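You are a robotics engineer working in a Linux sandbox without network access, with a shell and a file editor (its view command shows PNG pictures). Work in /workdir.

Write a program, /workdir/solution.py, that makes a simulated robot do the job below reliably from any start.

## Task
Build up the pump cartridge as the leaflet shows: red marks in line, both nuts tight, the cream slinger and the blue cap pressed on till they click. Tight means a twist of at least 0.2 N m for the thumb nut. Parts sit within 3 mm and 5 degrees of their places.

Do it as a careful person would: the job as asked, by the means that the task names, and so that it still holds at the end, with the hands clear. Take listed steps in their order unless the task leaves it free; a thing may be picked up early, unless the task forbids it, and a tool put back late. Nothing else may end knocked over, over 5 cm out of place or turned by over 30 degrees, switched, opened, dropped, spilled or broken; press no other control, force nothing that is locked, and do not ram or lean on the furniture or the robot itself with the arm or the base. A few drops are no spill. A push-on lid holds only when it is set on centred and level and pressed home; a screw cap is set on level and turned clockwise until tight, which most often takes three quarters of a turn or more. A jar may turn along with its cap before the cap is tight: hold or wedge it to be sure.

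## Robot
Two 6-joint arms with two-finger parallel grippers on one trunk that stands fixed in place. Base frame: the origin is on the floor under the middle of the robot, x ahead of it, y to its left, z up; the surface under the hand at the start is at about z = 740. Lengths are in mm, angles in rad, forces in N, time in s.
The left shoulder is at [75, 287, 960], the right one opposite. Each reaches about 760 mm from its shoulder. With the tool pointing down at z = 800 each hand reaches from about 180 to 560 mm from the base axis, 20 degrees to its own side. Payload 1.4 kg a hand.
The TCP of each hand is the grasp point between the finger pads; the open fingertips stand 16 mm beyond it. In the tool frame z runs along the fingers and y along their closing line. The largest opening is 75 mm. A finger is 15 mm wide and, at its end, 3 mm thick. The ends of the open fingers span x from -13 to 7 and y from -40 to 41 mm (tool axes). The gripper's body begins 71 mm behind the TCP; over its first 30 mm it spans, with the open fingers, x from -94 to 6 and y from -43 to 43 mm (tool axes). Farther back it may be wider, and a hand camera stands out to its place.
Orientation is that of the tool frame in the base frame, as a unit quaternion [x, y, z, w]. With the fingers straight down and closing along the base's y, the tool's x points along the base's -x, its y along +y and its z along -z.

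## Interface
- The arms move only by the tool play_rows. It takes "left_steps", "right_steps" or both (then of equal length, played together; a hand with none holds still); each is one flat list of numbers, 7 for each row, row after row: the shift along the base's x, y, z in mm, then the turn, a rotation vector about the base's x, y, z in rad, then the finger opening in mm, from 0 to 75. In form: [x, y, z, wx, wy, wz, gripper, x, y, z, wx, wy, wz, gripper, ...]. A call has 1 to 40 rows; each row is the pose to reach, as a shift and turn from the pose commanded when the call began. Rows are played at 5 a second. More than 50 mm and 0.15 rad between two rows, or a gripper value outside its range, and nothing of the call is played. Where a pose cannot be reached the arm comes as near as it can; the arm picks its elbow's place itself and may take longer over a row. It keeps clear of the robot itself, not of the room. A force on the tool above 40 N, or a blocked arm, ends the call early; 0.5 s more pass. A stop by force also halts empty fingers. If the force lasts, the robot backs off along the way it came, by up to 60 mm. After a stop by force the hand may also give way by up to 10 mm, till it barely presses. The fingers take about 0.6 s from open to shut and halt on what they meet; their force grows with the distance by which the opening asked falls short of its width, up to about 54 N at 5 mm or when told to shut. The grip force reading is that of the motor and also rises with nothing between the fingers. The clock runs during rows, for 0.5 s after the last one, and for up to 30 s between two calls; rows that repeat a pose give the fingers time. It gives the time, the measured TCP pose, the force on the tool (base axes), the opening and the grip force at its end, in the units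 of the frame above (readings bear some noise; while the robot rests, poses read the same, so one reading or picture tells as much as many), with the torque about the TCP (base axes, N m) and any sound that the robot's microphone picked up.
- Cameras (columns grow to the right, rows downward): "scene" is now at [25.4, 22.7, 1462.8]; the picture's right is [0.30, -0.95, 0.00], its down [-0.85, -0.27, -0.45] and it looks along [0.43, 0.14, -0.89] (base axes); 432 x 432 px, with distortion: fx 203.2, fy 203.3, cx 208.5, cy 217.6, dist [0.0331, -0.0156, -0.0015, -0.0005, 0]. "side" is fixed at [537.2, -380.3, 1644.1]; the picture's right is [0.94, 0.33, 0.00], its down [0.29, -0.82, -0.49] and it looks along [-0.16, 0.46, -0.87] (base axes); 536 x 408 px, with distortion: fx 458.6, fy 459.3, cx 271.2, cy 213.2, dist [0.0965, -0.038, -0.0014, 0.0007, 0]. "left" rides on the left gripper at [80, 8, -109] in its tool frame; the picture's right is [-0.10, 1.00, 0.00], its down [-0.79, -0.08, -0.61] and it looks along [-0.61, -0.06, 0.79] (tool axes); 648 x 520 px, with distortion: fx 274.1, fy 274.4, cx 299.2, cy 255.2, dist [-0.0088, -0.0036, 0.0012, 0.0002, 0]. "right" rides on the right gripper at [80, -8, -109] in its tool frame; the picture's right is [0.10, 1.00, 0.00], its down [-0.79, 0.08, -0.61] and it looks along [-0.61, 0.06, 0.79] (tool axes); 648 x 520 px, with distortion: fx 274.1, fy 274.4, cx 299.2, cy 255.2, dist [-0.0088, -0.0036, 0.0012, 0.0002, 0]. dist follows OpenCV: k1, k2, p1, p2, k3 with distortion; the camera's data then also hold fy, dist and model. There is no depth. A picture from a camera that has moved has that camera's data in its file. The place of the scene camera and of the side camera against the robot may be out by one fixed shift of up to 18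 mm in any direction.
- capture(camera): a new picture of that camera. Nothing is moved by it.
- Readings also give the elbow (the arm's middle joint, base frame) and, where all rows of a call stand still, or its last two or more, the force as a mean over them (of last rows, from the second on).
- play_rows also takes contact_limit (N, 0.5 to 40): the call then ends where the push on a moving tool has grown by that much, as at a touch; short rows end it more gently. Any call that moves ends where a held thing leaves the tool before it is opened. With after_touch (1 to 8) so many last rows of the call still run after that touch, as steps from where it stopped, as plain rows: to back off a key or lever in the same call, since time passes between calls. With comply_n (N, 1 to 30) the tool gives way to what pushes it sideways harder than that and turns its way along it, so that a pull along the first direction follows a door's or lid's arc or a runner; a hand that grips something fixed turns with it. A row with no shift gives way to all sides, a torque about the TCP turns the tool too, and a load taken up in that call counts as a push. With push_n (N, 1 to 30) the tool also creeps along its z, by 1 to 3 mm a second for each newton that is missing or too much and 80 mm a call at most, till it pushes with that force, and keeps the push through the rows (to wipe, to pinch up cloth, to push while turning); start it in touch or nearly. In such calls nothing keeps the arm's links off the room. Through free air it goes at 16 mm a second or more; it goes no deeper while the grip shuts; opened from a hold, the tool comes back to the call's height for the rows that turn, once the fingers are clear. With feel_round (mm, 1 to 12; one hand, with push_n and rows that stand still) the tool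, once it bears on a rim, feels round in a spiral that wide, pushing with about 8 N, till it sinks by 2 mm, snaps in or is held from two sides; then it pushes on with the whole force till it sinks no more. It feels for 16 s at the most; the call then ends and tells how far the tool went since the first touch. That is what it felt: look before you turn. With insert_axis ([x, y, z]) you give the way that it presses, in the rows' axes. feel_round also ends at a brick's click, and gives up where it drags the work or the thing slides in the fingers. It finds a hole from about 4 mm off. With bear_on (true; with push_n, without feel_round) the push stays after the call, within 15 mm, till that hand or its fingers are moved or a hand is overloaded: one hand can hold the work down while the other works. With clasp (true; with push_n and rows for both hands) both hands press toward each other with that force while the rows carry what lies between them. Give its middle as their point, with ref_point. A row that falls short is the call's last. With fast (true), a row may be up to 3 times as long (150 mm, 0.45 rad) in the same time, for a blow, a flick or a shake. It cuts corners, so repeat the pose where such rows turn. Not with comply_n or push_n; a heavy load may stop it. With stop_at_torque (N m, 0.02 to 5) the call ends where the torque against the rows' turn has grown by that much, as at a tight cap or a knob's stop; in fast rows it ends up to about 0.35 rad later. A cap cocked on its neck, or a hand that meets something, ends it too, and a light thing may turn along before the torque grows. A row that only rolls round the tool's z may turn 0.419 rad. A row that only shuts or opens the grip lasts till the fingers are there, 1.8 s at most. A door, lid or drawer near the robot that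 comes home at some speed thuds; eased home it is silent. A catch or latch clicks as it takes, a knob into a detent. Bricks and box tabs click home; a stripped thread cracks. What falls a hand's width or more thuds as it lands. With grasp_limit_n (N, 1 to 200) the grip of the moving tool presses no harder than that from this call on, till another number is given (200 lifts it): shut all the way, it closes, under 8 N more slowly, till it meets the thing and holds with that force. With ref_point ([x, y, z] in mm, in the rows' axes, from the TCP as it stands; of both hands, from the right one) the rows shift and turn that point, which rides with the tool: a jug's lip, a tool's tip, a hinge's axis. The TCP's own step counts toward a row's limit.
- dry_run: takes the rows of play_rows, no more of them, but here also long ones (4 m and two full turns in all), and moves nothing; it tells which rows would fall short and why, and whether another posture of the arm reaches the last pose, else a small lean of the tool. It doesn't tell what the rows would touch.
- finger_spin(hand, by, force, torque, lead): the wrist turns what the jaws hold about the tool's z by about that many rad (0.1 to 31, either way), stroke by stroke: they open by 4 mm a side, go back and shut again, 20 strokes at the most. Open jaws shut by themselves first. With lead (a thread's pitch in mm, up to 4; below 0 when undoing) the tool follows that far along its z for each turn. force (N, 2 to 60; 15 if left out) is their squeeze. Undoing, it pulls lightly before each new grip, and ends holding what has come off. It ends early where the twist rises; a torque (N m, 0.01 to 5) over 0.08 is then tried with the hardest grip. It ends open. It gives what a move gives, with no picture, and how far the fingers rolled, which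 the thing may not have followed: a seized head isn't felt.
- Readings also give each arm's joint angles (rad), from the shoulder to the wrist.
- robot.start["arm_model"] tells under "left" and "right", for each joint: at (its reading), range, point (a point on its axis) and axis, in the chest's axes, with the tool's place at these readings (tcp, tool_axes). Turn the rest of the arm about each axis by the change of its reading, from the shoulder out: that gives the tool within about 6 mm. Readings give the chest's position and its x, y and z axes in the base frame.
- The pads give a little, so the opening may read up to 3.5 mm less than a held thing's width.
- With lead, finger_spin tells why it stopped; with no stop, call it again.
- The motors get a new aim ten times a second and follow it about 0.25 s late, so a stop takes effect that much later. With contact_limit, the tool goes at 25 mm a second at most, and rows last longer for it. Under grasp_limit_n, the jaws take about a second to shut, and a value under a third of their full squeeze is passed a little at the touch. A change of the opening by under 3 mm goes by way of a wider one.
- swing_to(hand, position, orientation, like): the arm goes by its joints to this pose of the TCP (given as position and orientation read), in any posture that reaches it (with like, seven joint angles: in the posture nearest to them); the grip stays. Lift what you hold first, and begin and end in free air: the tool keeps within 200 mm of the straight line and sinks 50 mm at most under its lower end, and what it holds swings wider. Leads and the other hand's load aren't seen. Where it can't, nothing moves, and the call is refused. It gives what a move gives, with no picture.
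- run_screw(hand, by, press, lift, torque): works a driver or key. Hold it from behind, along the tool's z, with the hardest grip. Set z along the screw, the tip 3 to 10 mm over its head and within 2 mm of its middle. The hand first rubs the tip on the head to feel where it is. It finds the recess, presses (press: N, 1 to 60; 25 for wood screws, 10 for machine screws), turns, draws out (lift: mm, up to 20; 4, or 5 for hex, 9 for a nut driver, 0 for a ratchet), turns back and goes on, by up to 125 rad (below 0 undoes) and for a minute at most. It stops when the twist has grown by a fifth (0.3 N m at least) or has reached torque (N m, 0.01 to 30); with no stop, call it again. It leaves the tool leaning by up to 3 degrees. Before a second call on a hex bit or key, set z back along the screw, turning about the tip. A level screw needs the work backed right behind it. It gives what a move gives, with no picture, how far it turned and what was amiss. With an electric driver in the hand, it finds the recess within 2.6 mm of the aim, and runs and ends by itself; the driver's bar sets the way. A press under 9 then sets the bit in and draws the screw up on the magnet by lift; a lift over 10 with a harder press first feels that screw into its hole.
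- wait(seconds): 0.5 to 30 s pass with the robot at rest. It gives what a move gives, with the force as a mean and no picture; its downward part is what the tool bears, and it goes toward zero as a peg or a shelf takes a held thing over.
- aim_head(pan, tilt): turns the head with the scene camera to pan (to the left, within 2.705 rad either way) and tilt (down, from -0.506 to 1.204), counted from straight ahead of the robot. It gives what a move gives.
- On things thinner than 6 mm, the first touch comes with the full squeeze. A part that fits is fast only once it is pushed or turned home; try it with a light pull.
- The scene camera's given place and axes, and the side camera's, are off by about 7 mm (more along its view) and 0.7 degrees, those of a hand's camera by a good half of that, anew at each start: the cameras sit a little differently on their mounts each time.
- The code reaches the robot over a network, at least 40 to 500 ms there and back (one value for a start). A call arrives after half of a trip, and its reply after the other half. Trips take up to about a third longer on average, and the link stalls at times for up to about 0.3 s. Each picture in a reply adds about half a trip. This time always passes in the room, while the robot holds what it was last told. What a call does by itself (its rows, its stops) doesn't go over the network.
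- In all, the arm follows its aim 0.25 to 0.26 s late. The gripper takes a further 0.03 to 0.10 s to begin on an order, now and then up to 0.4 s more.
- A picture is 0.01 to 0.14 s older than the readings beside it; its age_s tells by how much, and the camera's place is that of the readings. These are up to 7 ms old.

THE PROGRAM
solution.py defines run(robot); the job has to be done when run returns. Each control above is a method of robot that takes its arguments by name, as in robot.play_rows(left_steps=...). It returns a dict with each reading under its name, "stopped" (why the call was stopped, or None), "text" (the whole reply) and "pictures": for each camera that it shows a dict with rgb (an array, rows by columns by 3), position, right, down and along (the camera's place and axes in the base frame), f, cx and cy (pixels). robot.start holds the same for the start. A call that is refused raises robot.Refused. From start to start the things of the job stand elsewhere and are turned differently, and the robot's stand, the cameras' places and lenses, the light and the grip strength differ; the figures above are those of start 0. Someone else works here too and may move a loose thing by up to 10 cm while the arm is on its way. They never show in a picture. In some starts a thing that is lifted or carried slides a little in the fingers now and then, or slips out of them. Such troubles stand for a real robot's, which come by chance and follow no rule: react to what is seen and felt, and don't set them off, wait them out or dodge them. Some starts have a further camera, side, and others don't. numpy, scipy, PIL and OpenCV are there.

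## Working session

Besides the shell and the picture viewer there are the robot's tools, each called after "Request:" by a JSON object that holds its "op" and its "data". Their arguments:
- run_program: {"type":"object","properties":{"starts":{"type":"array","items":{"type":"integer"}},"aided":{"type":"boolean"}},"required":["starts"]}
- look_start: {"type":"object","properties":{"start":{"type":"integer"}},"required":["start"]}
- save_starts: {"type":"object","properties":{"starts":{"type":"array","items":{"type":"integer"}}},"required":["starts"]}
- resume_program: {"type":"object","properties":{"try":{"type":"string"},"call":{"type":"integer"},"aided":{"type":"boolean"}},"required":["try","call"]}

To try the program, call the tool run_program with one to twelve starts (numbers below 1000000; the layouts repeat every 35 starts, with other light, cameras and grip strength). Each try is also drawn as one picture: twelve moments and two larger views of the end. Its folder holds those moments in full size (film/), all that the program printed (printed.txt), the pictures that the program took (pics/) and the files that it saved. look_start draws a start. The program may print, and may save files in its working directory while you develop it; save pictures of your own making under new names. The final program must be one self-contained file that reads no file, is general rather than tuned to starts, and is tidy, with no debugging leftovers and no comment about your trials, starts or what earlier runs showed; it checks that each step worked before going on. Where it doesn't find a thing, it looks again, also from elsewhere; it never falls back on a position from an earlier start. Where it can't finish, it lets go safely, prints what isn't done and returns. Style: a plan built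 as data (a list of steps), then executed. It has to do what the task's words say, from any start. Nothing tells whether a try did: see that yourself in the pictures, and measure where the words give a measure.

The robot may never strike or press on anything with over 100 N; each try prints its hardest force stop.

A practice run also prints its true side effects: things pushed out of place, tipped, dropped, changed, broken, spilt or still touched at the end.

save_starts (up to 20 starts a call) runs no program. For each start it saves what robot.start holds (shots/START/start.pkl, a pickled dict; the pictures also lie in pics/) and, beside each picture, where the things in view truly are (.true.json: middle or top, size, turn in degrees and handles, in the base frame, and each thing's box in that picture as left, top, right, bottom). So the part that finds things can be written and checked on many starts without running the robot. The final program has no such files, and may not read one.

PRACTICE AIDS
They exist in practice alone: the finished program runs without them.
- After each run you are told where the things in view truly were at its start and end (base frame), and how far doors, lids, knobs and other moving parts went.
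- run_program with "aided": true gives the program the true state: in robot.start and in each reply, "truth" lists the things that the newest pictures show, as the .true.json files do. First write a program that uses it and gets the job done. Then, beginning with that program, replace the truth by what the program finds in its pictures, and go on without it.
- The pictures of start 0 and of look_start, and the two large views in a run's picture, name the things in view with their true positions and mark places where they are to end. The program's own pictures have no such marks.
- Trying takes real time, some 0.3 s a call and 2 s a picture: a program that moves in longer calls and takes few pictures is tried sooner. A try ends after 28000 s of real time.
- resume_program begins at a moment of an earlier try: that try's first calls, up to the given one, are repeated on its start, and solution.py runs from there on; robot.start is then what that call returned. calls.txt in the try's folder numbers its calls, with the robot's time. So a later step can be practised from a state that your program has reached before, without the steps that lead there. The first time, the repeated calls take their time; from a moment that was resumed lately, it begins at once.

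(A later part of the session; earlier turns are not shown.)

```bash
cd /workdir; cat src/e_world.py src/f_find.py
```

```text
# ---------------------------------------------------------------- what is known of the arms and the things

class Frame:
    """Something with a pose in a parent's frame, whose six unknowns the world model keeps track of."""

    def __init__(self, world, T, covariance, parent=None):
        self.world, self.local, self.parent = world, T, parent
        self.columns = world.enrol(self, covariance)

    @property
    def T(self):
        return self.local if self.parent is None else self.parent.T @ self.local

    def motion(self):
        """How the pose moves, in its own axes, with each unknown of the world model."""
        if self.parent is None:
            J = np.zeros((6, len(self.world.P)))
        else:
            J = adjoint(inv(self.local)) @ self.parent.motion()
        J[:, self.columns] += np.eye(6)
        return J

    def correct(self, d):
        self.local = self.local @ twist(d)

    def loosen(self, covariance):
        self.world.P[self.columns, self.columns] += covariance

    def reset(self, local, covariance, parent=None):
        self.local, self.parent = local, parent
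        self.world.P[self.columns] = self.world.P[:, self.columns] = 0
        self.loosen(covariance)

    def reframe(self, change):
        """Lay the frame's axes differently, with no change in what is known."""
        A, P = adjoint(inv(change)), self.world.P
        P[self.columns] = A @ P[self.columns]
        P[:, self.columns] = P[:, self.columns] @ A.T
        self.local = self.local @ change

    def attach(self, parent):
        """From now on ride with another parent (None: the room)."""
        local, J, P = self.T, self.motion(), self.world.P
        if parent is not None:
            local = inv(parent.T) @ local
            J = J - adjoint(inv(local)) @ parent.motion()
        P[self.columns] = J @ P
        P[:, self.columns] = P @ J.T
        self.local, self.parent = local, parent


class Thing(Frame):
    def __init__(self, world, kind, T, covariance):
        super().__init__(world, T, covariance)
        self.kind, self.shape, self.fitted = kind, kind.shape, False
        self.proof = 0.0  # how much the pictures so far speak for its lying this way round

    @property
    def centre(self):
        return apply(self.T, self.shape.centre)

    @property
    def body(self):
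        return self.shape, self.T

    @property
    def in_hand(self):
        return isinstance(self.parent, Arm)


class Arm:
    """Where an arm's tool truly is, from its readings and the errors of its joints as far as they are learnt."""

    BASE, OFFSET, GAIN, FLEX, SLACK = (slice(k, k + 6) for k in range(0, 30, 6))
    WRIST = slice(9, 12)
    UNITS = np.r_[np.ones(3), np.full(9, DEG), np.repeat([0.01, 0.001, DEG], 6)]
    USUAL = UNITS * np.ravel([(0, 0, 0, 0, -0.9, 0), (0, 0.8, 0, 0.5, 0, 0), (0, -0.5, 0.25, 0.45, -0.4, 0),
                              (0, 1.5, 0, 10, 6.8, 1), (0, 0, 0, 0, 0, 0)])
    SPREAD = UNITS * np.ravel([(3, 3, 2.5, 0.3, 0.4, 0.3), (0.5, 0.6, 0.6, 3.2, 2.3, 2.6), (0.4, 0.4, 0.6, 0.4, 0.3, 0.2),
                               (1.2, 1, 1.2, 2, 2, 2), (0.12, 0.12, 0.12, 0.2, 0.2, 0.3)])

    def __init__(self, world, name):
        self.world, self.name = world, name
        self.chain = Chain(1 if name == "left" else -1)
        self.usual_weight = self.chain.weight(MID_POSTURE)
        self.q, self.opening, self.held = MID_POSTURE, WIDEST, None
        self.force, self.torque = np.zeros(3), np.zeros(3)
        self.errors = self.columns = self.camera = None

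    def enrol(self):
        """Begin with the usual errors. The wrist's offsets turn the tool but hardly shift it when it points down."""
        side, spread = self.chain.side, np.diag(self.SPREAD)
        spread[:3, self.WRIST] = [(229, -22, 0), (0, -103 * side, 43 * side), (-38, -15, -7)] * self.SPREAD[self.WRIST]
        self.errors, self.columns = self.USUAL.copy(), self.world.enrol(self, spread @ spread.T)
        self.camera = Frame(self.world, self.chain.mount, scatter((2.7, 2.7, 4.7), 0.3), self)

    @property
    def base(self):
        return pose(self.chain.points[0]) @ twist(self.errors[self.BASE]) @ pose(-self.chain.points[0])

    @property
    def T(self):
        return self.forward(self.q)

    @property
    def body(self):
        return gripper(round(self.opening, 1)), self.T

    def weight(self, q):
        return self.chain.weight(q, self.held) - self.usual_weight

    def error(self, q):
        e = self.errors
        return e[self.OFFSET] + e[self.GAIN] * (q - MID_POSTURE) + e[self.FLEX] * self.weight(q) + e[self.SLACK]

    def forward(self, q):
        return self.base @ self.chain.forward(q + self.error(q))

    def inverse(self, T):
        q = true = self.chain.inverse(inv(self.base) @ T)
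        for _ in range(3):
            q = true - self.error(q)
        return q

    def true_posture(self, q):
        """The posture in which an arm with no errors would have its tool where this one has it at q."""
        return self.chain.inverse(self.forward(q))

    def room(self, q):
        return np.minimum(self.chain.room(q), self.chain.room(self.true_posture(q)))

    def motion(self):
        T, base = self.T, self.base
        joints = np.kron(np.eye(2), T[:3, :3].T @ base[:3, :3]) @ self.chain.jacobian(self.q + self.error(self.q))
        J = np.zeros((6, len(self.world.P)))
        J[:, self.columns] = np.hstack([adjoint(inv(T) @ base @ pose(self.chain.points[0])), joints,
                                        joints * (self.q - MID_POSTURE), joints * self.weight(self.q), joints])
        return J

    def correct(self, d):
        self.errors += d

    def slacken(self, keep):
        """Forget all but a share of what is known of the joints' play."""
        P, slack = self.world.P, np.r_[self.columns][self.SLACK]
        self.errors[self.SLACK] *= keep
        P[slack] *= keep
        P[:, slack] *= keep
        P[slack, slack] += (1 - keep ** 2) * self.SPREAD[self.SLACK] ** 2

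    def moved(self, q, opening):
        if norm(q - self.q) > 0.0015:
            self.slacken(0.9 * np.exp(-norm(q - self.q) / 0.5))
        self.q, self.opening = q, opening


class World:
    """A Kalman filter over the errors of both arms and the poses of all things found."""

    def __init__(self, robot):
        self.arms = self.left, self.right = Hand(self, "left"), Hand(self, "right")
        self.robot, self.wall, self.bench, self.lost, self.misses, self.clicks = robot, flat(0, -425, 0), None, [], [], 0
        self.start_afresh()

    def start_afresh(self):
        self.P, self.owners, self.things = np.zeros((0, 0)), [], []
        for arm in self.arms:
            arm.enrol()

    def enrol(self, owner, covariance):
        columns = slice(len(self.P), len(self.P) + len(covariance))
        self.P = np.pad(self.P, (0, len(covariance)))
        self.P[columns, columns] = covariance
        self.owners.append(owner)
        return columns

    def add(self, kind, T, covariance):
        self.things.append(Thing(self, kind, T, covariance))
        return self.things[-1]

    def lose(self, thing):
        """Note that a thing has to be looked for again."""
        self.lost.append((thing.kind, thing.centre))
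        if thing.kind is not STAND:
            self.things.remove(thing)

    def listen(self, reply):
        """Count the parts that are heard to snap in, less those that pop out again."""
        for line in reply["text"].splitlines():
            if line.startswith("heard"):
                self.clicks = max(self.clicks + line.count("snap") - line.count("pop"), 0)

    @property
    def stand(self):
        return self.things[0]

    @property
    def holder(self):
        """The arm that holds something, if any."""
        return next((arm for arm in self.arms if arm.held), None)

    def all(self, kind):
        return [thing for thing in self.things if thing.kind is kind]

    def other(self, arm):
        return self.right if arm is self.left else self.left

    def bodies(self, *without):
        return [thing.body for thing in self.things if thing not in without]

    def obstacles(self, *without):
        """The room, and all things that no hand holds."""
        return self.bodies(self.left.held, self.right.held, *without) + [(WALL, self.wall), (BASE_PLATE, pose())]

    def learn(self, J, pull, gain):
        spread = self.P @ J.T
        self.P -= spread @ gain @ spread.T
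        self.P = (self.P + self.P.T) / 2
        for owner in self.owners:
            owner.correct(spread[owner.columns] @ pull)

    def measure(self, J, surprise, noise):
        """Take in that the quantities which move as J says are larger than thought by `surprise`."""
        gain = np.linalg.inv(J @ self.P @ J.T + np.diag(np.square(noise)))
        self.learn(J, gain @ surprise, gain)

    def rest(self, thing, height):
        """Take in that a thing stands level with its foot at this height."""
        T = thing.T
        J = np.kron(np.eye(2), T[:3, :3]) @ thing.motion()
        lean = np.cross(T[:3, 2] * np.sign(T[2, 2]), Z)
        self.measure(J[2:5], np.r_[height - T[2, 3], lean[:2]], (0.15, 0.001, 0.001))

    def place(self, picture, arm):
        picture.T, picture.grippers = arm.camera.T, [arm.body, self.other(arm).body]

    def sight(self, picture, arm, frame, shape, least=0.45):
        """Find a shape where the picture should show it and, if it is there, learn from that."""
        self.place(picture, arm)
        T = frame.T
        J = frame.motion() - adjoint(inv(T) @ picture.T) @ arm.camera.motion()
        prior = J @ self.P @ J.T + scatter(0.08, 0.08)
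        doubt = np.sqrt(np.trace(prior[:3, :3]) + shape.radius ** 2 * np.trace(prior[3:, 3:]))
        view = View(picture, apply(T, shape.centre), shape.radius + 2 * doubt, self.bodies(frame))
        view.screens = [screen for screen in view.screens if not np.allclose(screen[1], inv(T))]
        motion = view.outline(shape, T)[4]
        if len(motion) < 8:
            return Fit(T, np.zeros((6, 6)), 0, 0)
        reach = 2.5 * np.sqrt(np.percentile(((motion @ prior) * motion).sum(1), 80))
        guesses = [T]
        if reach > 3:
            turns = (0,) if reach < 15 else (0, -4, 4, -8, 8)
            guesses += [nudged(shape, turned, prior, [view], [view.slide(shape, turned, min(reach, 70))[0]])
                        for turned in T @ turn(Z, np.array(turns) * DEG)]
        fit = max((align(shape, T, prior, [view], min(reach, 3 + reach / 5), T=guess) for guess in guesses),
                  key=lambda fit: fit.matched)
        d = untwist(inv(T) @ fit.T)
        pull = np.linalg.solve(prior, d)
        if d @ pull > 40:
            fit.matched = 0
        if fit.quality >= least:
            self.learn(J, pull, np.linalg.solve(np.eye(6) + fit.information @ prior, fit.information))
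            self.place(picture, arm)
        return fit


# ---------------------------------------------------------------- finding things

CELL = 2.5
GRID = np.stack(np.meshgrid(np.arange(140, 960, CELL), np.arange(-640, 880, CELL), [TABLE], indexing="ij"), -1)[:, :, 0]


def widened(mask, by):
    return cv2.dilate(mask.astype(np.uint8), cv2.getStructuringElement(cv2.MORPH_ELLIPSE, (2 * by + 1,) * 2))


@lru_cache(24)
def tint(picture):
    """Each pixel's colour against that of the wood, which takes out the light and the camera's cast."""
    light = np.log(cv2.GaussianBlur(picture.rgb.astype(np.float32), (0, 0), 0.7) + 8)
    hue = light[..., :2] - light[..., 1:]
    warm = hue[::4, ::4][(hue[::4, ::4].sum(2) > 0.36) & (light[::4, ::4, 1] > 4)]
    hue -= np.median(warm, 0) if len(warm) > 500 else (0.21, 0.35)
    wood = (norm(hue, axis=2) < 0.09).astype(np.float32) + 1e-4
    ground = cv2.blur(light[..., 1] * wood, (61, 61)) / cv2.blur(wood, (61, 61))
    tints = np.clip(np.dstack([hue, light[..., 1] - ground]), (-0.65, -0.9, -1.98), (0.72, 0.72, 1.98))
    return (tints * 64).round().astype(np.int8)


def likeness(tints, colour):
    return np.exp(-0.5 * (((tints / np.float32(64) - np.float32(colour[0])) / np.float32(colour[1])) ** 2).sum(-1))


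def from_above(pictures, height, value, bodies=(), unseen=0.0):
    """The mean of value(tints) over the pictures for each cell of the grid, at this height over the table."""
    total, weights = 0.02 * unseen, 0.02
    for picture in pictures:
        coarse = GRID[::4, ::4] + (1.5 * CELL, 1.5 * CELL, height)
        spread = np.dstack([picture.pixels(coarse), (300 / norm(coarse - picture.T[:3, 3], axis=2)) ** 3])
        spread = cv2.resize(spread.astype(np.float32), GRID.shape[1::-1])
        clear = np.float32(1) - (widened(picture.cover(picture.grippers), 8) | widened(picture.cover(bodies), 3))
        seen = cv2.remap(np.dstack([value(tint(picture)) * clear, clear]), spread[..., :2], None, cv2.INTER_LINEAR)
        total, weights = total + seen[..., 0] * spread[..., 2], weights + seen[..., 1] * spread[..., 2]
    return total / weights


def bench_outline(pictures):
    """The cells of the grid that lie on the wooden bench."""
    wood = from_above(pictures, 0, lambda tints: likeness(tints, WOOD)) > 0.55
    _, labels, stats, _ = cv2.connectedComponentsWithStats(1 - widened(~wood, 4))
    largest = labels == 1 + stats[1:, cv2.CC_STAT_AREA].argmax()
    hull = cv2.convexHull(cv2.findNonZero(largest.astype(np.uint8)))
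    return widened(cv2.fillConvexPoly(np.zeros(wood.shape, np.uint8), hull, 1), 4)


def pale_wood(tints):
    """Above zero on the trays' wood, below zero on the bench's."""
    return np.clip(tints @ np.float32([-0.4, 0.15, 0.05]), -1, 1) * likeness(tints, WOOD)


def spots(kind, pictures, bodies, area):
    """Patches of the kind's colour and size within an area, the clearest first, as poses of their middles."""
    length, width = (26, 26) if kind in ROTORS else np.maximum(kind.size[:2], 11)
    band = 15 if length > 50 else 8
    half = int((np.hypot(length, width) / 2 + band) / CELL) + 2
    cells = np.dstack(np.mgrid[-half:half + 1, -half:half + 1]) * CELL
    yaws = np.arange(-np.pi / 2, np.pi / 2, 12 / length) if length > 50 else [0]
    best, where = np.zeros(GRID.shape[:2]), np.zeros(GRID.shape[:2] + (2,))
    for height in (13,) if length > 120 else (9, 22, 35):
        value = pale_wood if kind.colour is WOOD else lambda tints: likeness(tints, kind.colour)
        seen = from_above(pictures, height, value, bodies)
        for yaw in yaws:
            outside = (np.abs(cells @ turn(Z, yaw)[:2, :2]) - (length / 2, width / 2)).max(2)
            inner, outer = (outside < 0) & (outside > -30), (outside > 0) & (outside < band)
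            score = cv2.filter2D(seen, -1, np.float32(inner / inner.sum() - outer / outer.sum())) * area
            where[score > best] = height, yaw
            best = np.maximum(best, score)
    while best.max() > 0.03:
        cell = np.unravel_index(best.argmax(), best.shape)
        yield flat(*GRID[cell][:2], TABLE + where[cell][0], where[cell][1])
        best[norm(GRID - GRID[cell], axis=2) < min(width + 5, 55)] = 0


def attitudes(kind, upright):
    """The ways a thing may stand, or else lean on an edge or lie fallen over."""
    if kind in FIXTURES:
        return turn(Z, angles({LEAFLET: 1, STAND: 24}.get(kind, 4)))
    if kind in PLATES:
        tilts, spins = [(13, 8), (23, 8)], np.add.outer(angles(2), (-0.25, 0, 0.25)).ravel()
    else:
        tilts = [(30, 10), (60, 12), (90, 20)] + [(120, 16), (150, 8), (180, 1)] * (not kind.reversible)
        spins = [0] if kind.alike == ROUND else angles(16)[:8:1 if upright else 2]
    return [turn(Z, way) @ turn(Y, tilt * DEG) @ turn(Z, spin - way * (tilt < 45))
            for tilt, count in ([(0, 1)] if upright else tilts) for way in angles(count) for spin in spins]


def best_views(pictures, centre, radius, bodies, count):
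    """Near views of a place from directions that differ."""
    ring = centre + np.c_[circle(min(radius, 60)), np.zeros(len(circle(min(radius, 60))))][::4]
    worth = {}
    for picture in pictures:
        free = picture.shows(picture.pixels(ring), 8)
        for shape, T in picture.grippers:
            free &= ~shape.hides(apply(inv(T), ring), apply(inv(T), picture.T[:3, 3]), 2)
        if free.mean() > 0.5:
            worth[picture] = free.mean() ** 2 / picture.distance(centre)
    views = []
    while worth and len(views) < count:
        views.append(View(max(worth, key=worth.get), centre, radius, bodies))
        way = unit(centre - views[-1].eye)
        worth = {p: w * min(0.4 + norm(unit(centre - p.T[:3, 3]) - way), 1) for p, w in worth.items()
                 if p is not views[-1].picture}
    return views


def gap_below(shape, T, bodies):
    """How far a shape floats above the table and the other bodies (below zero: sinks into them)."""
    points = apply(T, shape.cloud)
    return min(points[:, 2].min() - TABLE, *[other.distance(apply(inv(B), points), 20).min() for other, B in bodies], 20)


def floor_under(points, bodies):
    """The height of the table, or of the highest level body, under each point."""
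    floor = np.full(len(points), TABLE)
    for shape, T in bodies:
        local = apply(inv(T), points)
        for solid in shape.solids * int(tilt_of(T) < 0.1):
            local[:, 2] = solid.centre[2]
            floor = np.maximum(floor, np.where(solid.distance(local) < 0, T[2, 3] + solid.z1, 0))
    return floor


def near(bodies, centre, radius):
    return [(shape, T) for shape, T in bodies if norm(apply(T, shape.centre) - centre) < radius + shape.radius]


def showing(points, normal, pictures, bodies):
    """Each picture that shows these points of a face, with their pixels and the square pixels to a square mm."""
    for picture in pictures:
        eye, pixels, middle = picture.T[:3, 3], picture.pixels(points), points.mean(0)
        screens = [(*body, 3) for body in picture.grippers] + [(*body, -2) for body in near(bodies, middle, 40)]
        hidden = any(shape.hides(apply(inv(T), points), apply(inv(T), eye), grow).any() for shape, T, grow in screens)
        if picture.shows(pixels).all() and not hidden:
            scale = picture.focal[0] / picture.distance(middle)
            yield picture, pixels[None], max(unit(eye - middle) @ normal - 0.15, 0) * scale ** 2


def redness(kind, T, pictures, bodies):
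    """How much red the pictures show where a plate at T has its mark, in square pixels; below zero for none."""
    mark = apply(T, [[x, -30, z] for x in (-2, 0, 2) for z in np.array([0.3, 0.5, 0.7]) * kind.size[2]])
    total = 0.0
    for picture, pixels, scale in showing(mark, -T[:3, 1], pictures, bodies):
        red = sample(cv2.dilate(np.float32(tint(picture)[..., 0]), np.ones((3, 3))), pixels)
        total += (np.clip(red / 20, 0, 1).mean() - 0.4) * 8 * kind.size[2] * scale
    return total


def hollowness(_, T, pictures, bodies):
    """How much of a dark hole they show where the slinger has its socket, in square pixels; below zero for none."""
    total = 0.0
    for picture, pixels, scale in showing(apply(T, np.r_[ring(0, 5), ring(0, 17)]), -T[:3, 2], pictures, bodies):
        middle, edge = np.median(sample(picture.rgb, pixels).mean(2).reshape(2, -1), axis=1) + 5
        total += (np.clip((1 - middle / edge) / 0.2, 0, 1) - 0.5) * 80 * scale
    return total


# For the parts whose outline hardly tells which way round they lie: the sign, its face, and the turn to the other way.
SIGNS = dict.fromkeys(MARKED, (redness, -Y, turn(Z, np.pi))) | {SLINGER: (hollowness, -Z, SLINGER.end_for_end)}


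def way_round(kind, T, pictures, bodies):
    """Above zero as far as the pictures show a part's sign where T has it, below zero if they show it opposite."""
    if kind not in SIGNS:
        return 0.0
    sign, _, flip = SIGNS[kind]
    return sign(kind, T, pictures, bodies) - sign(kind, T @ flip, pictures, bodies)


@dataclass
class Finding:
    merit: float = -1.0
    kind: Kind = None
    T: np.ndarray = None
    proof: float = 0.0

    def __lt__(self, other):
        return self.merit < other.merit


def recognise(guesses, prior, pictures, bodies, loose=True):
    """Which of the guesses (pairs of kind and pose) the pictures bear out best."""
    centre = np.mean([apply(T, kind.shape.centre) for kind, T in guesses], 0)
    radius, off = max(kind.shape.radius for kind, _ in guesses), 1.6 * np.sqrt(prior[0, 0])
    known = [body for body in bodies if body[0] not in (PLATE_TRAY.shape, PARTS_TRAY.shape)]
    views = best_views(pictures, centre, 1.1 * radius + off + 4, known if loose else bodies, 4)
    if not views:
        return Finding()
    reach = [off * view.picture.focal[0] / view.picture.distance(centre) for view in views]
    coloured = [likeness(tint(view.picture)[view.window], guesses[0][0].colour)
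                * (1 - widened(view.picture.cover(known * loose + view.picture.grippers, view.corner, view.size), 2))
                for view in views]

    def explained(shape, T):
        inside = sum((widened(view.picture.cover([(shape, T)], view.corner, view.size), 1) * colour).sum()
                     for view, colour in zip(views, coloured))
        return (inside + 1) / (sum(colour.sum() for colour in coloured) + 3)

    def rough(kind, T):
        shifts, agreed, seen = zip(*[view.slide(kind.shape, T, far) for view, far in zip(views[:2], reach)])
        moved = nudged(kind.shape, T, prior, views[:2], shifts)
        return sum(agreed) / (sum(seen) + 10) + 0.3 * explained(kind.shape, moved), T, moved

    findings = []
    for kind in dict.fromkeys(kind for kind, _ in guesses):
        for _, T, moved in sorted((rough(*guess) for guess in guesses if guess[0] is kind), key=lambda r: -r[0])[:6]:
            fit = align(kind.shape, T, prior, views, 3 + radius / 25, max(1.3 * np.mean(reach) / off, 1.5), moved)
            merit = fit.matched / (fit.seen + 10)
            if loose and radius < 80:
                merit += 0.3 * (explained(kind.shape, fit.T) - 1)
                merit -= 0.03 * max(abs(gap_below(kind.shape, fit.T, near(bodies, centre, radius))) - 3, 0)
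            proof = way_round(kind, fit.T, pictures, bodies)
            details = fit.holes / (fit.seen + 10) * radius / 25 + 0.04 * np.tanh(proof / 20)
            findings.append((merit + details, Finding(merit, kind, fit.T, proof)))
    return max(findings, key=lambda entry: entry[0])[1]


def identify(kinds, spot, pictures, bodies, off=6.0):
    """Which of some kinds of one colour lies at about this spot, and how."""
    def resting(kind, attitude):
        T = spot @ attitude @ pose(-kind.shape.centre)
        corners = apply(T, kind.shape.corners)
        floor = floor_under(corners, supports)
        levels = np.unique(np.r_[floor, floor_under(apply(spot, np.c_[circle(12), np.zeros(20)]), supports)].round())
        return [raised(T, (np.minimum(floor, level) - corners[:, 2]).max()) for level in levels]

    def guesses(upright):
        return [(kind, T) for kind in kinds for attitude in attitudes(kind, upright) for T in resting(kind, attitude)]

    def best(guesses, lean):
        prior = scatter((off, off, min(1.5 * lean, off)), (lean, lean, 12), pose(kinds[0].shape.centre))
        return recognise(guesses, prior, pictures, bodies)

    small = kinds[0].size[0] < 120
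    supports = near(bodies, spot[:3, 3], 60) * int(small)
    standing = best(guesses(True), 3.5 if len(pictures) == 1 else 0.7)
    standing.merit += 0.06
    if standing.merit > (0.7 if kinds[0] in PLATES else 0.58) or not small or standing.kind is None:
        return standing
    leaning = best(guesses(False), 12)
    for _ in range(4 * (0.1 < leaning.merit < 0.65)):
        merit, middle = leaning.merit, pose(leaning.kind.shape.centre)
        around = leaning.T @ middle @ pose(R=rot(9 * DEG * np.r_[np.eye(3), -np.eye(3)])) @ inv(middle)
        leaning = max(leaning, best([(leaning.kind, T) for T in around], 8))
        if leaning.merit < merit + 0.02:
            break
    return max(standing, leaning)
```

```bash
cd /workdir; cat src/g_clear.py src/h_hands.py
```

```text
# ---------------------------------------------------------------- keeping clear

RANDOM = np.random.default_rng(0)
RAISED_POSTURE = np.array([0, -0.5, 1.5, 1.3, 1.57, 0])
CUTS = np.array(FINGER)[::-1].T

# Balls as x, y, z, radius, and the share of the opening by which they move along y.
HAND_CORNERS = np.array([(*corner, -1 if corner[2] == TIP else 1, side / 2) for side in (1, -1)
                         for solid in finger(side, 0) for corner in solid.high]
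                        + [(*corner, 3, 0) for corner in GRIPPER_BODY[0].corners]
                        + [(x, y, z, 1, 0) for x, z in CAMERA_BOX for y in (-21, 0, 21)]
                        + [(88, y, -120, 13, 0) for y in (-9, 9)] + [(x, 0, -120, 13, 0) for x in (10, 35, 60)]
                        + [(-44, 0, -130, 45, 0)])
TIP_CORNERS = HAND_CORNERS[HAND_CORNERS[:, 2] == TIP]
HAND_BALLS = np.array([(x, side * y, z, radius, side * share) for side in (1, -1) for x, y, z, radius, share in (
    (-2, 1.5, 8, 11, 0.5), (-9, 4, -11, 21, 0.5), (-22, 9, -37, 31, 0.5), (-60, 12, -58, 32, 0.5),
    (-18, 16, -80, 38, 0), (-68, 16, -80, 38, 0))] + [(88, 0, -120, 29, 0), (38, 0, -118, 28, 0), (-44, 0, -128, 44, 0)])
COLUMNS = np.array([(60, y, z, 62) for y in (300, -300) for z in (880, 950)] + [(0, 0, z, 55) for z in range(900, 1500, 80)])


def spread(balls, opening):
    """The middles of the balls for an opening, or for each of many."""
    return balls[:, :3] + np.multiply.outer(np.multiply.outer(opening, balls[:, 4]), Y)


def box_distance(*outside):
    outside = np.stack(np.broadcast_arrays(*outside))
    return np.sqrt((np.maximum(outside, 0) ** 2).sum(0)) + np.minimum(outside.max(0), 0)


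def hand_distance(points, shut, wide):
    """How far points in the tool's frame are from a hand whose fingers move between two openings."""
    x, y, z = points[..., 0], np.abs(points[..., 1]), points[..., 2]
    back, inside, outside = (np.interp(z, CUTS[0], CUTS[k]) for k in (1, 3, 4))
    fingers = box_distance(np.maximum(0.76 * (back - x), x - 7),
                           np.maximum(shut / 2 + inside - y, y - wide / 2 - outside), np.maximum(z - TIP, -70 - z))
    return np.minimum(fingers, np.maximum.reduce([np.abs(x + 43) - 54, y - 46, np.abs(z + 127) - 66]))


def hand_gap(tools, shut, wide, bodies, most=5.0, floor=TABLE):
    """The least gap, counted up to `most`, between the hand at each of the poses and the table or the bodies."""
    shut, wide = (np.broadcast_to(opening, len(tools)) for opening in (shut, wide))
    corners = apply(tools, spread(HAND_CORNERS, wide))
    gap = (corners[..., 2] - floor - HAND_CORNERS[:, 3]).min(1, initial=most)
    for shape, T in bodies:
        balls = apply(inv(T) @ tools, spread(HAND_BALLS, wide))
        rough = shape.hull.distance(balls.reshape(-1, 3)).reshape(balls.shape[:2]) - HAND_BALLS[:, 3]
        close = np.flatnonzero((rough.min(1) < most + 8) & (gap > -2))
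        for some in np.split(close, range(100, len(close), 100)) if len(close) else ():
            faces = shape.distance(apply(inv(T), corners[some]), 50) - HAND_CORNERS[:, 3]
            edges = hand_distance(apply(inv(tools[some]) @ T, shape.cloud), shut[some, None], wide[some, None])
            gap[some] = np.minimum.reduce([gap[some], faces.min(1), edges.min(1)])
    return gap


def link_balls(arm, q):
    """Balls round the upper arm (three), the forearm (three) and the wrist (two), for each posture."""
    p = np.moveaxis(arm.chain.frames(q)[1], -2, 0)
    middles = [p[k] + share * (p[k + 1] - p[k]) for k, share in
               ((1, 0.35), (1, 0.68), (1, 1), (2, 0.25), (2, 0.5), (2, 0.75), (3, 0), (3, 1))]
    return np.stack(middles, -2), np.array([45, 45, 65, 70, 62, 55, 58, 58])


def hand_balls(arm, q, opening):
    balls = HAND_BALLS
    if arm.held:
        size, centre = arm.held.kind.size, arm.held.shape.centre
        counts = np.ceil(size / 27).astype(int)
        middles = centre + ((np.array(list(np.ndindex(*counts))) + 0.5) / counts - 0.5) * size
        balls = np.r_[balls, [(*middle, norm(size / counts) / 2, 0) for middle in apply(arm.held.local, middles)]]
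    return apply(arm.forward(q), spread(balls, opening)), balls[:, 3]


def ball_gap(one, other):
    """The least gap between two sets of balls, for each posture."""
    gaps = norm(one[0][..., :, None, :] - other[0][..., None, :, :], axis=-1) - one[1][:, None] - other[1]
    return gaps.min((-1, -2))


def body_gap(balls, bodies):
    """The least gap between balls and the table or the hulls of bodies, for each posture."""
    points = balls[0].reshape(-1, 3)
    distance = np.min([points[:, 2] - TABLE] + [shape.hull.distance(apply(inv(T), points)) for shape, T in bodies], 0)
    return (distance.reshape(balls[0].shape[:-1]) - balls[1]).min(-1)


def arm_gap(arm, q, opening):
    """How far the arm's links keep from the room, and its hand from the robot's trunk and its own arm."""
    links, sizes = link_balls(arm, q)
    tools = arm.chain.forward(q)
    hand = apply(tools, spread(HAND_CORNERS, opening)), HAND_CORNERS[:, 3]
    return np.minimum.reduce([
        body_gap((links[..., 1:, :], sizes[1:]), arm.world.obstacles()),
        body_gap((hand[0] + 50 * Z, hand[1] + 5), [(BASE_PLATE, flat(0, 0, 50))]),
        ball_gap(hand, (COLUMNS[:, :3], COLUMNS[:, 3] + 8)),
        ball_gap((links[..., 3:, :], sizes[3:]), (COLUMNS[:, :3], COLUMNS[:, 3])),
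        ball_gap(hand, (links[..., :5, :], sizes[:5])),
        ball_gap((links, sizes), (COLUMNS[4:, :3], COLUMNS[4:, 3]))])


def mutual_gap(arm, q, other, p, hands=True):
    """How far one arm at q keeps from the other at p; the hands may be left to a finer test."""
    links, far_links = link_balls(arm, q), link_balls(other, p)
    hand, far_hand = hand_balls(arm, q, arm.opening), hand_balls(other, p, other.opening)
    gaps = [ball_gap(links, far_links) - 55, ball_gap(links, far_hand) - 40, ball_gap(hand, far_links) - 40]
    return np.minimum.reduce(gaps + [ball_gap(hand, far_hand)] * hands)


def free_gap(arm, q, opening):
    """How much air there is round the whole arm and what it holds."""
    other = arm.world.other(arm)
    return np.minimum.reduce([arm_gap(arm, q, opening) + 12, mutual_gap(arm, q, other, other.q),
                              body_gap(hand_balls(arm, q, opening), arm.world.obstacles())])


def rest_posture(arm):
    return arm.chain.inverse(flat(300, arm.chain.side * 285, 960) @ DOWN)


def route(arm, start, goal, opening):
    """Postures that lead from one posture to another through free air, or None."""
    def ways_out(q):
        T = arm.forward(q)
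        inward = unit((arm.chain.points[0] - T[:3, 3]) * (1, 1, 0))
        return arm.inverse(np.array([raised(T, 50), shifted(T, 110 * Z + 30 * inward), T @ pose(-70 * Z),
                                     shifted(T, 110 * Z + 50 * X), shifted(T, 50 * Z + 110 * inward)]))

    def is_free(q):
        wanted = np.min([least - 3 + caution * 30 * norm(q - end, axis=1) for end, least in ends], axis=0,
                        initial=10 + 12 * caution)
        return free_gap(arm, q, opening) > wanted

    ends = [(q, free_gap(arm, q, opening)) for q in (start, goal)]
    rest, halfway = rest_posture(arm), (start + goal) / 2
    shares = RANDOM.uniform(0, 1, (14, 6)) ** (2, 0.4, 0.4, 1, 1, 2)
    stops = np.vstack([ways_out(start), ways_out(goal), rest, halfway + shares * (rest - (0, 0.1, 0.2, 0.2, 0, 0) - halfway)])
    for count, caution in ((0, 1), (200, 1), (100, 0.25)):
        more = RANDOM.choice([start, goal, RAISED_POSTURE], count) + RANDOM.normal(0, 1, (count, 6)) * RANDOM.uniform(0.1, 0.5, (count, 1))
        stops = np.r_[stops, more][arm.room(np.r_[stops, more]) > 0]
        nodes = np.vstack([start, goal, stops[is_free(stops)]])
        lengths, open_legs = cdist(nodes, nodes) + 0.2, set()
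        for _ in range(400):
            before, path = dijkstra(lengths, indices=1, return_predecessors=True)[1], [0]
            if before[0] < 0:
                break
            while path[-1] != 1:
                path.append(before[path[-1]])
            for a, b in pairwise(path):
                if (a, b) not in open_legs and not is_free(np.linspace(nodes[a], nodes[b], 1 + int(14 * lengths[a, b]))).all():
                    lengths[a, b] = lengths[b, a] = 0
                    break
                open_legs.add((a, b))
            else:
                return nodes[path]
    return None


def viewpoints(arm, points, elevation, taken=(), shun=(), floor=TABLE, along=np.zeros(3)):
    """Postures from which the arm's camera has a near and open view of some points, the best first.

    The view should rise at about `elevation` degrees, differ from the eyes taken so far and, if a line is given, run
    along it. The hand stays above `floor`, and the arm keeps clear of the other one in each of the postures to shun.
    """
    world, count, target, mount = arm.world, 4000, np.mean(points, 0), arm.chain.mount
    other = world.other(arm)
    yaw, pitch, roll = RANDOM.uniform((-150, -55, -45), (150, 100, 45), (count, 3)).T * DEG
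    distance = 120 + 260 * RANDOM.uniform(0, 1, count) ** 2 + 1.5 * norm(points - target, axis=1).max()
    rays = unit(RANDOM.uniform((-0.75, -0.8, 1), (0.75, 0.1, 1), (count, 3))) @ mount[:3, :3].T
    turns = turn(Z, yaw) @ turn(Y, -pitch) @ turn(X, roll) @ DOWN
    tools = pose(target) @ turns @ pose(-mount[:3, 3] - distance[:, None] * rays)
    q, back = arm.inverse(tools), -(turns[:, :3, :3] @ rays[..., None])[..., 0]
    cost = distance / 70 + 2 * np.abs(np.arcsin(back[:, 2]) - elevation * DEG) + 0.3 * norm(q - arm.q, axis=1)
    cost -= 5 * np.abs(back @ along)
    for eye in taken:
        cost += 3 * np.maximum(back @ unit(eye - target) - 0.3, 0)
    seen = apply(inv(tools @ mount), points)
    framed = np.all(np.abs(seen[..., :2]) < (1, 0.86) * seen[..., 2:], axis=(1, 2))
    some = np.flatnonzero((arm.room(q) > 0.08) & framed & (tools[:, 2, 3] > floor + TIP))
    some = some[np.argsort(cost[some])]
    covered = gripper(round(arm.opening)).hides(apply(inv(tools[some]), points).reshape(-1, 3), mount[:3, 3], 4)
    some = some[~covered.reshape(len(some), len(points)).any(1)]
    some = some[free_gap(arm, q[some], arm.opening) > 18]
    for posture in shun:
        some = some[mutual_gap(arm, q[some], other, posture) > 18]
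    some = some[:30]
    screens = [other.body] + [body for body in near(world.bodies(other.held), target, 80) if body[0].radius > 50]
    for k in some:
        eye = target + distance[k] * back[k]
        hidden = [shape.hides(apply(inv(T), points), apply(inv(T), eye), -1) for shape, T in screens]
        cost[k] += 4 * np.any(hidden, axis=0).mean()
    return q[some[np.argsort(cost[some])]]


# ---------------------------------------------------------------- moving the arms

STIFFNESS = np.array([80.0, 80, 80, 12, 10, 10])  # N m for each rad that a joint is held off its aim
FRICTION = np.array([4, 9, -13, 9, 5, 6]) * 1e-3  # how far an aim may lead its joint before that moves
SHAKE = np.outer(np.r_[np.linspace(2.6, 0.9, 10) * (-1) ** np.arange(10), 0, 0], FRICTION)


class Trouble(Exception):
    """Something did not go as planned."""


class Stopped(Trouble):
    """A move ended early."""


class Hand(Arm):
    """An arm that can be moved. `goal` is the posture it was last sent to."""

    def __init__(self, world, name):
        super().__init__(world, name)
        self.goal, self.command, self.asked, self.width = self.q, pose(), WIDEST, 0.0
        self.bias, self.push, self.way_back, self.firm = np.zeros(6), np.zeros(6), [], True

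    def read(self, reply):
        """Take in a reply. The tool's pose is given more finely than the joints, so it sharpens them."""
        q = np.delete(reply[self.name + "_joint angles"], 2)
        T = self.chain.forward(q)
        R = Rotation.from_quat(reply[self.name + "_orientation"]).as_matrix()
        weights = np.repeat([1 / 0.08, 1 / 0.0008], 3)
        rest = np.r_[reply[self.name + "_position"] - T[:3, 3], rotvec(R @ T[:3, :3].T)] * weights
        J = self.chain.jacobian(q) * weights[:, None]
        self.moved(q + np.linalg.solve(J.T @ J + np.eye(6) / 0.0005 ** 2, J.T @ rest), reply[self.name + "_opening"])
        self.force, self.torque = (np.array(reply[self.name + key]) for key in ("_force", "_wrist_torque"))

    def stay(self):
        """Take the pose that the arm has come to as the commanded one."""
        self.goal, self.command = self.q, self.chain.forward(self.q)
        self.bias, self.push = np.zeros(6), np.zeros(6)

    def aim(self, q):
        """The pose that the soft joints must be told so that they come to q, bear their load and push as wanted."""
        load = self.chain.weight(q, self.held) - self.chain.weight(q)
        push = np.einsum("...i,...ij->...j", self.push * np.repeat([1e-3, 1], 3), self.chain.jacobian(q))
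        T = self.chain.forward(np.clip(q + (push - load) / STIFFNESS, *(Chain.RANGE + (0.01, -0.01)).T))
        return pose(T[..., :3, 3] + self.bias[:3], rot(self.bias[3:]) @ T[..., :3, :3])

    def play(self, postures, opening=None, **options):
        """Go through the postures, one row each (more where a step is long)."""
        world, postures = self.world, np.array(postures)
        if np.isnan(postures).any():
            raise Trouble(f"the {self.name} arm does not reach that far")
        if norm(postures - self.goal, axis=1).max() > 0.02:
            self.way_back = []
        self.asked = self.asked if opening is None else float(np.clip(opening, 0, WIDEST))
        poses = []
        for A, B in pairwise([self.command, *self.aim(postures)]):
            d = untwist(inv(A) @ B) / (3 if options.get("fast") else 1)
            count = 1 + int(max(norm(d[:3]) / 48, norm(d[3:]) / 0.146))
            poses += list(between(A, B, np.arange(1, count + 1) / count))
        for first in range(0, len(poses), 40):
            some, C = poses[first:first + 40], self.command
            rows = [(*(T[:3, 3] - C[:3, 3]), *rotvec(T[:3, :3] @ C[:3, :3].T), self.asked) for T in some]
            reply = world.robot.play_rows(**{self.name + "_steps": np.ravel(rows).tolist()}, **options)
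            for arm in world.arms:
                arm.read(reply)
            self.command = some[-1]
            world.listen(reply)
            if reply["stopped"] or "out of reach" in reply["text"]:
                if not reply["stopped"]:
                    way = np.vstack([self.goal, postures])
                    self.way_back = way[norm(way - self.q, axis=1).argmin()::-1][:4]
                for arm in world.arms:
                    arm.stay()
                raise Stopped(reply["stopped"] or f"the {self.name} arm fell short")
        self.goal = postures[-1]

    def paced(self, waypoints, pace):
        """Rows along a path of postures, at most `pace` mm apart, easing in and out."""
        dense = np.vstack([np.linspace(a, b, 16) for a, b in pairwise(waypoints)])
        T = self.chain.forward(dense)
        steps = np.maximum(norm(np.diff(T[:, :3, 3], axis=0), axis=1) / pace,
                           norm(rotvec((inv(T[:-1]) @ T[1:])[:, :3, :3]), axis=1) / 0.14)
        way = np.r_[0, np.cumsum(steps + 1e-9)]
        k = np.arange(int(way[-1]) + 3)
        ease = np.cumsum(np.minimum.reduce([(k + 1) / 2, (len(k) - k) / 3, np.ones(len(k))]))
        return np.transpose([np.interp(ease / ease[-1] * way[-1], way, joint) for joint in dense.T])

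    def straight(self, *poses, pace=25.0):
        """Rows that take the tool along straight lines through the poses."""
        corners = [self.forward(self.goal), *poses]
        q = self.inverse(np.concatenate([between(A, B, np.linspace(0, 1, 7)) for A, B in pairwise(corners)]))
        if self.room(q).min() < -0.02:
            raise Trouble(f"the {self.name} arm cannot go straight there")
        other = self.world.other(self)
        for posture in (rest_posture(other), RAISED_POSTURE):
            if not other.held and mutual_gap(self, q, other, other.goal, False).min() < -5:
                other.withdraw(posture)
        return self.paced(q, pace)

    def line(self, *poses, pace=25.0, opening=None):
        self.play(self.straight(*poses, pace=pace), opening)

    def shake(self, rows, opening=None):
        """Play rows, then shake the joints free of their friction."""
        self.play([*rows, *(rows[-1] + SHAKE)], opening)

    def settle(self, rows, opening=None):
        """Play and shake in free air, and note how far from their aim the joints come to rest."""
        self.shake(rows, opening)
        J = self.chain.jacobian(self.q)
        off, usual = J @ (self.goal - self.q), np.repeat([1.2, 0.006], 3)
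        self.bias = self.bias + np.clip(off - 0.75 * np.clip(off, -usual, usual), -4 * usual, 4 * usual)

    def way_to(self, q, opening=None):
        """Rows through free air to a posture. The other arm makes way if it has to."""
        other = self.world.other(self)
        for posture in [other.goal] + [rest_posture(other), RAISED_POSTURE] * (not other.held):
            if mutual_gap(self, q, other, posture, not other.held) > (-5 if other.held else 5):
                other.withdraw(posture)
                path = route(self, self.goal, q, max(self.opening, opening or 0))
                if path is not None:
                    return self.paced(path, 36 if self.held else 46)
        raise Trouble(f"the {self.name} arm has no free way")

    def travel(self, q, opening=None):
        self.play([*self.way_to(q, opening), q], opening)

    def withdraw(self, q=None):
        """Go to a posture of rest."""
        q = rest_posture(self) if q is None else q
        if norm(q - self.goal) > 0.1:
            path = route(self, self.goal, q, self.opening)
            if path is None and q is RAISED_POSTURE:
                raise Trouble(f"the {self.name} arm is hemmed in")
            self.withdraw(RAISED_POSTURE) if path is None else self.play(self.paced(path, 46))

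    def back_off(self):
        """Leave a tight place, straight up or backwards, whichever way has more room."""
        self.goal, self.push, way_back, self.way_back = self.q, np.zeros(6), self.way_back, []
        if len(way_back):
            self.play(way_back)
        world, T = self.world, self.T
        if free_gap(self, self.q, self.opening) > 15:
            return
        over_stand = world.things and norm(world.stand.centre - T[:3, 3]) < 110
        ends = [raised(T, max(CLEAR_HEIGHT + 20 - T[2, 3], 20) if over_stand else 40)]
        ends += [T @ pose(-back * Z) for back in ((20,) if self.held else (50,))]
        ends = [end for end in ends if self.room(self.inverse(end)) > 0][:1 if self.held else 2]
        bodies = [*world.bodies(self.held), world.other(self).body]
        if ends:
            self.line(max(ends, key=lambda end: hand_gap(between(T, end, np.linspace(0.1, 1, 8)), self.opening,
                                                         self.opening, bodies).sum()), pace=8)

    def make_room(self, point):
        """Withdraw if the empty hand is near a place where the other one is to work."""
        if not self.held and norm(self.T[:3, 3] - point) < 230:
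            self.withdraw()

    def grip(self, opening):
        """Move the fingers alone, and give them time."""
        self.play([self.goal] * 4, opening)

    def look(self):
        reply = self.world.robot.capture(camera=self.name)
        self.world.listen(reply)
        picture = Picture(reply["pictures"][self.name])
        picture.arm, picture.postures = self, [(arm.q, arm.opening) for arm in self.world.arms]
        self.world.place(picture, self)
        return picture

    def look_at(self, points, elevation, **wishes):
        """Go where the camera sees the points, and take a picture; None where there is no such place."""
        for q in viewpoints(self, points, elevation, **wishes)[:4]:
            path = route(self, self.goal, q, self.opening)
            if path is not None:
                self.play([*self.paced(path, 46), q, q])
                return self.look()
        return None
```

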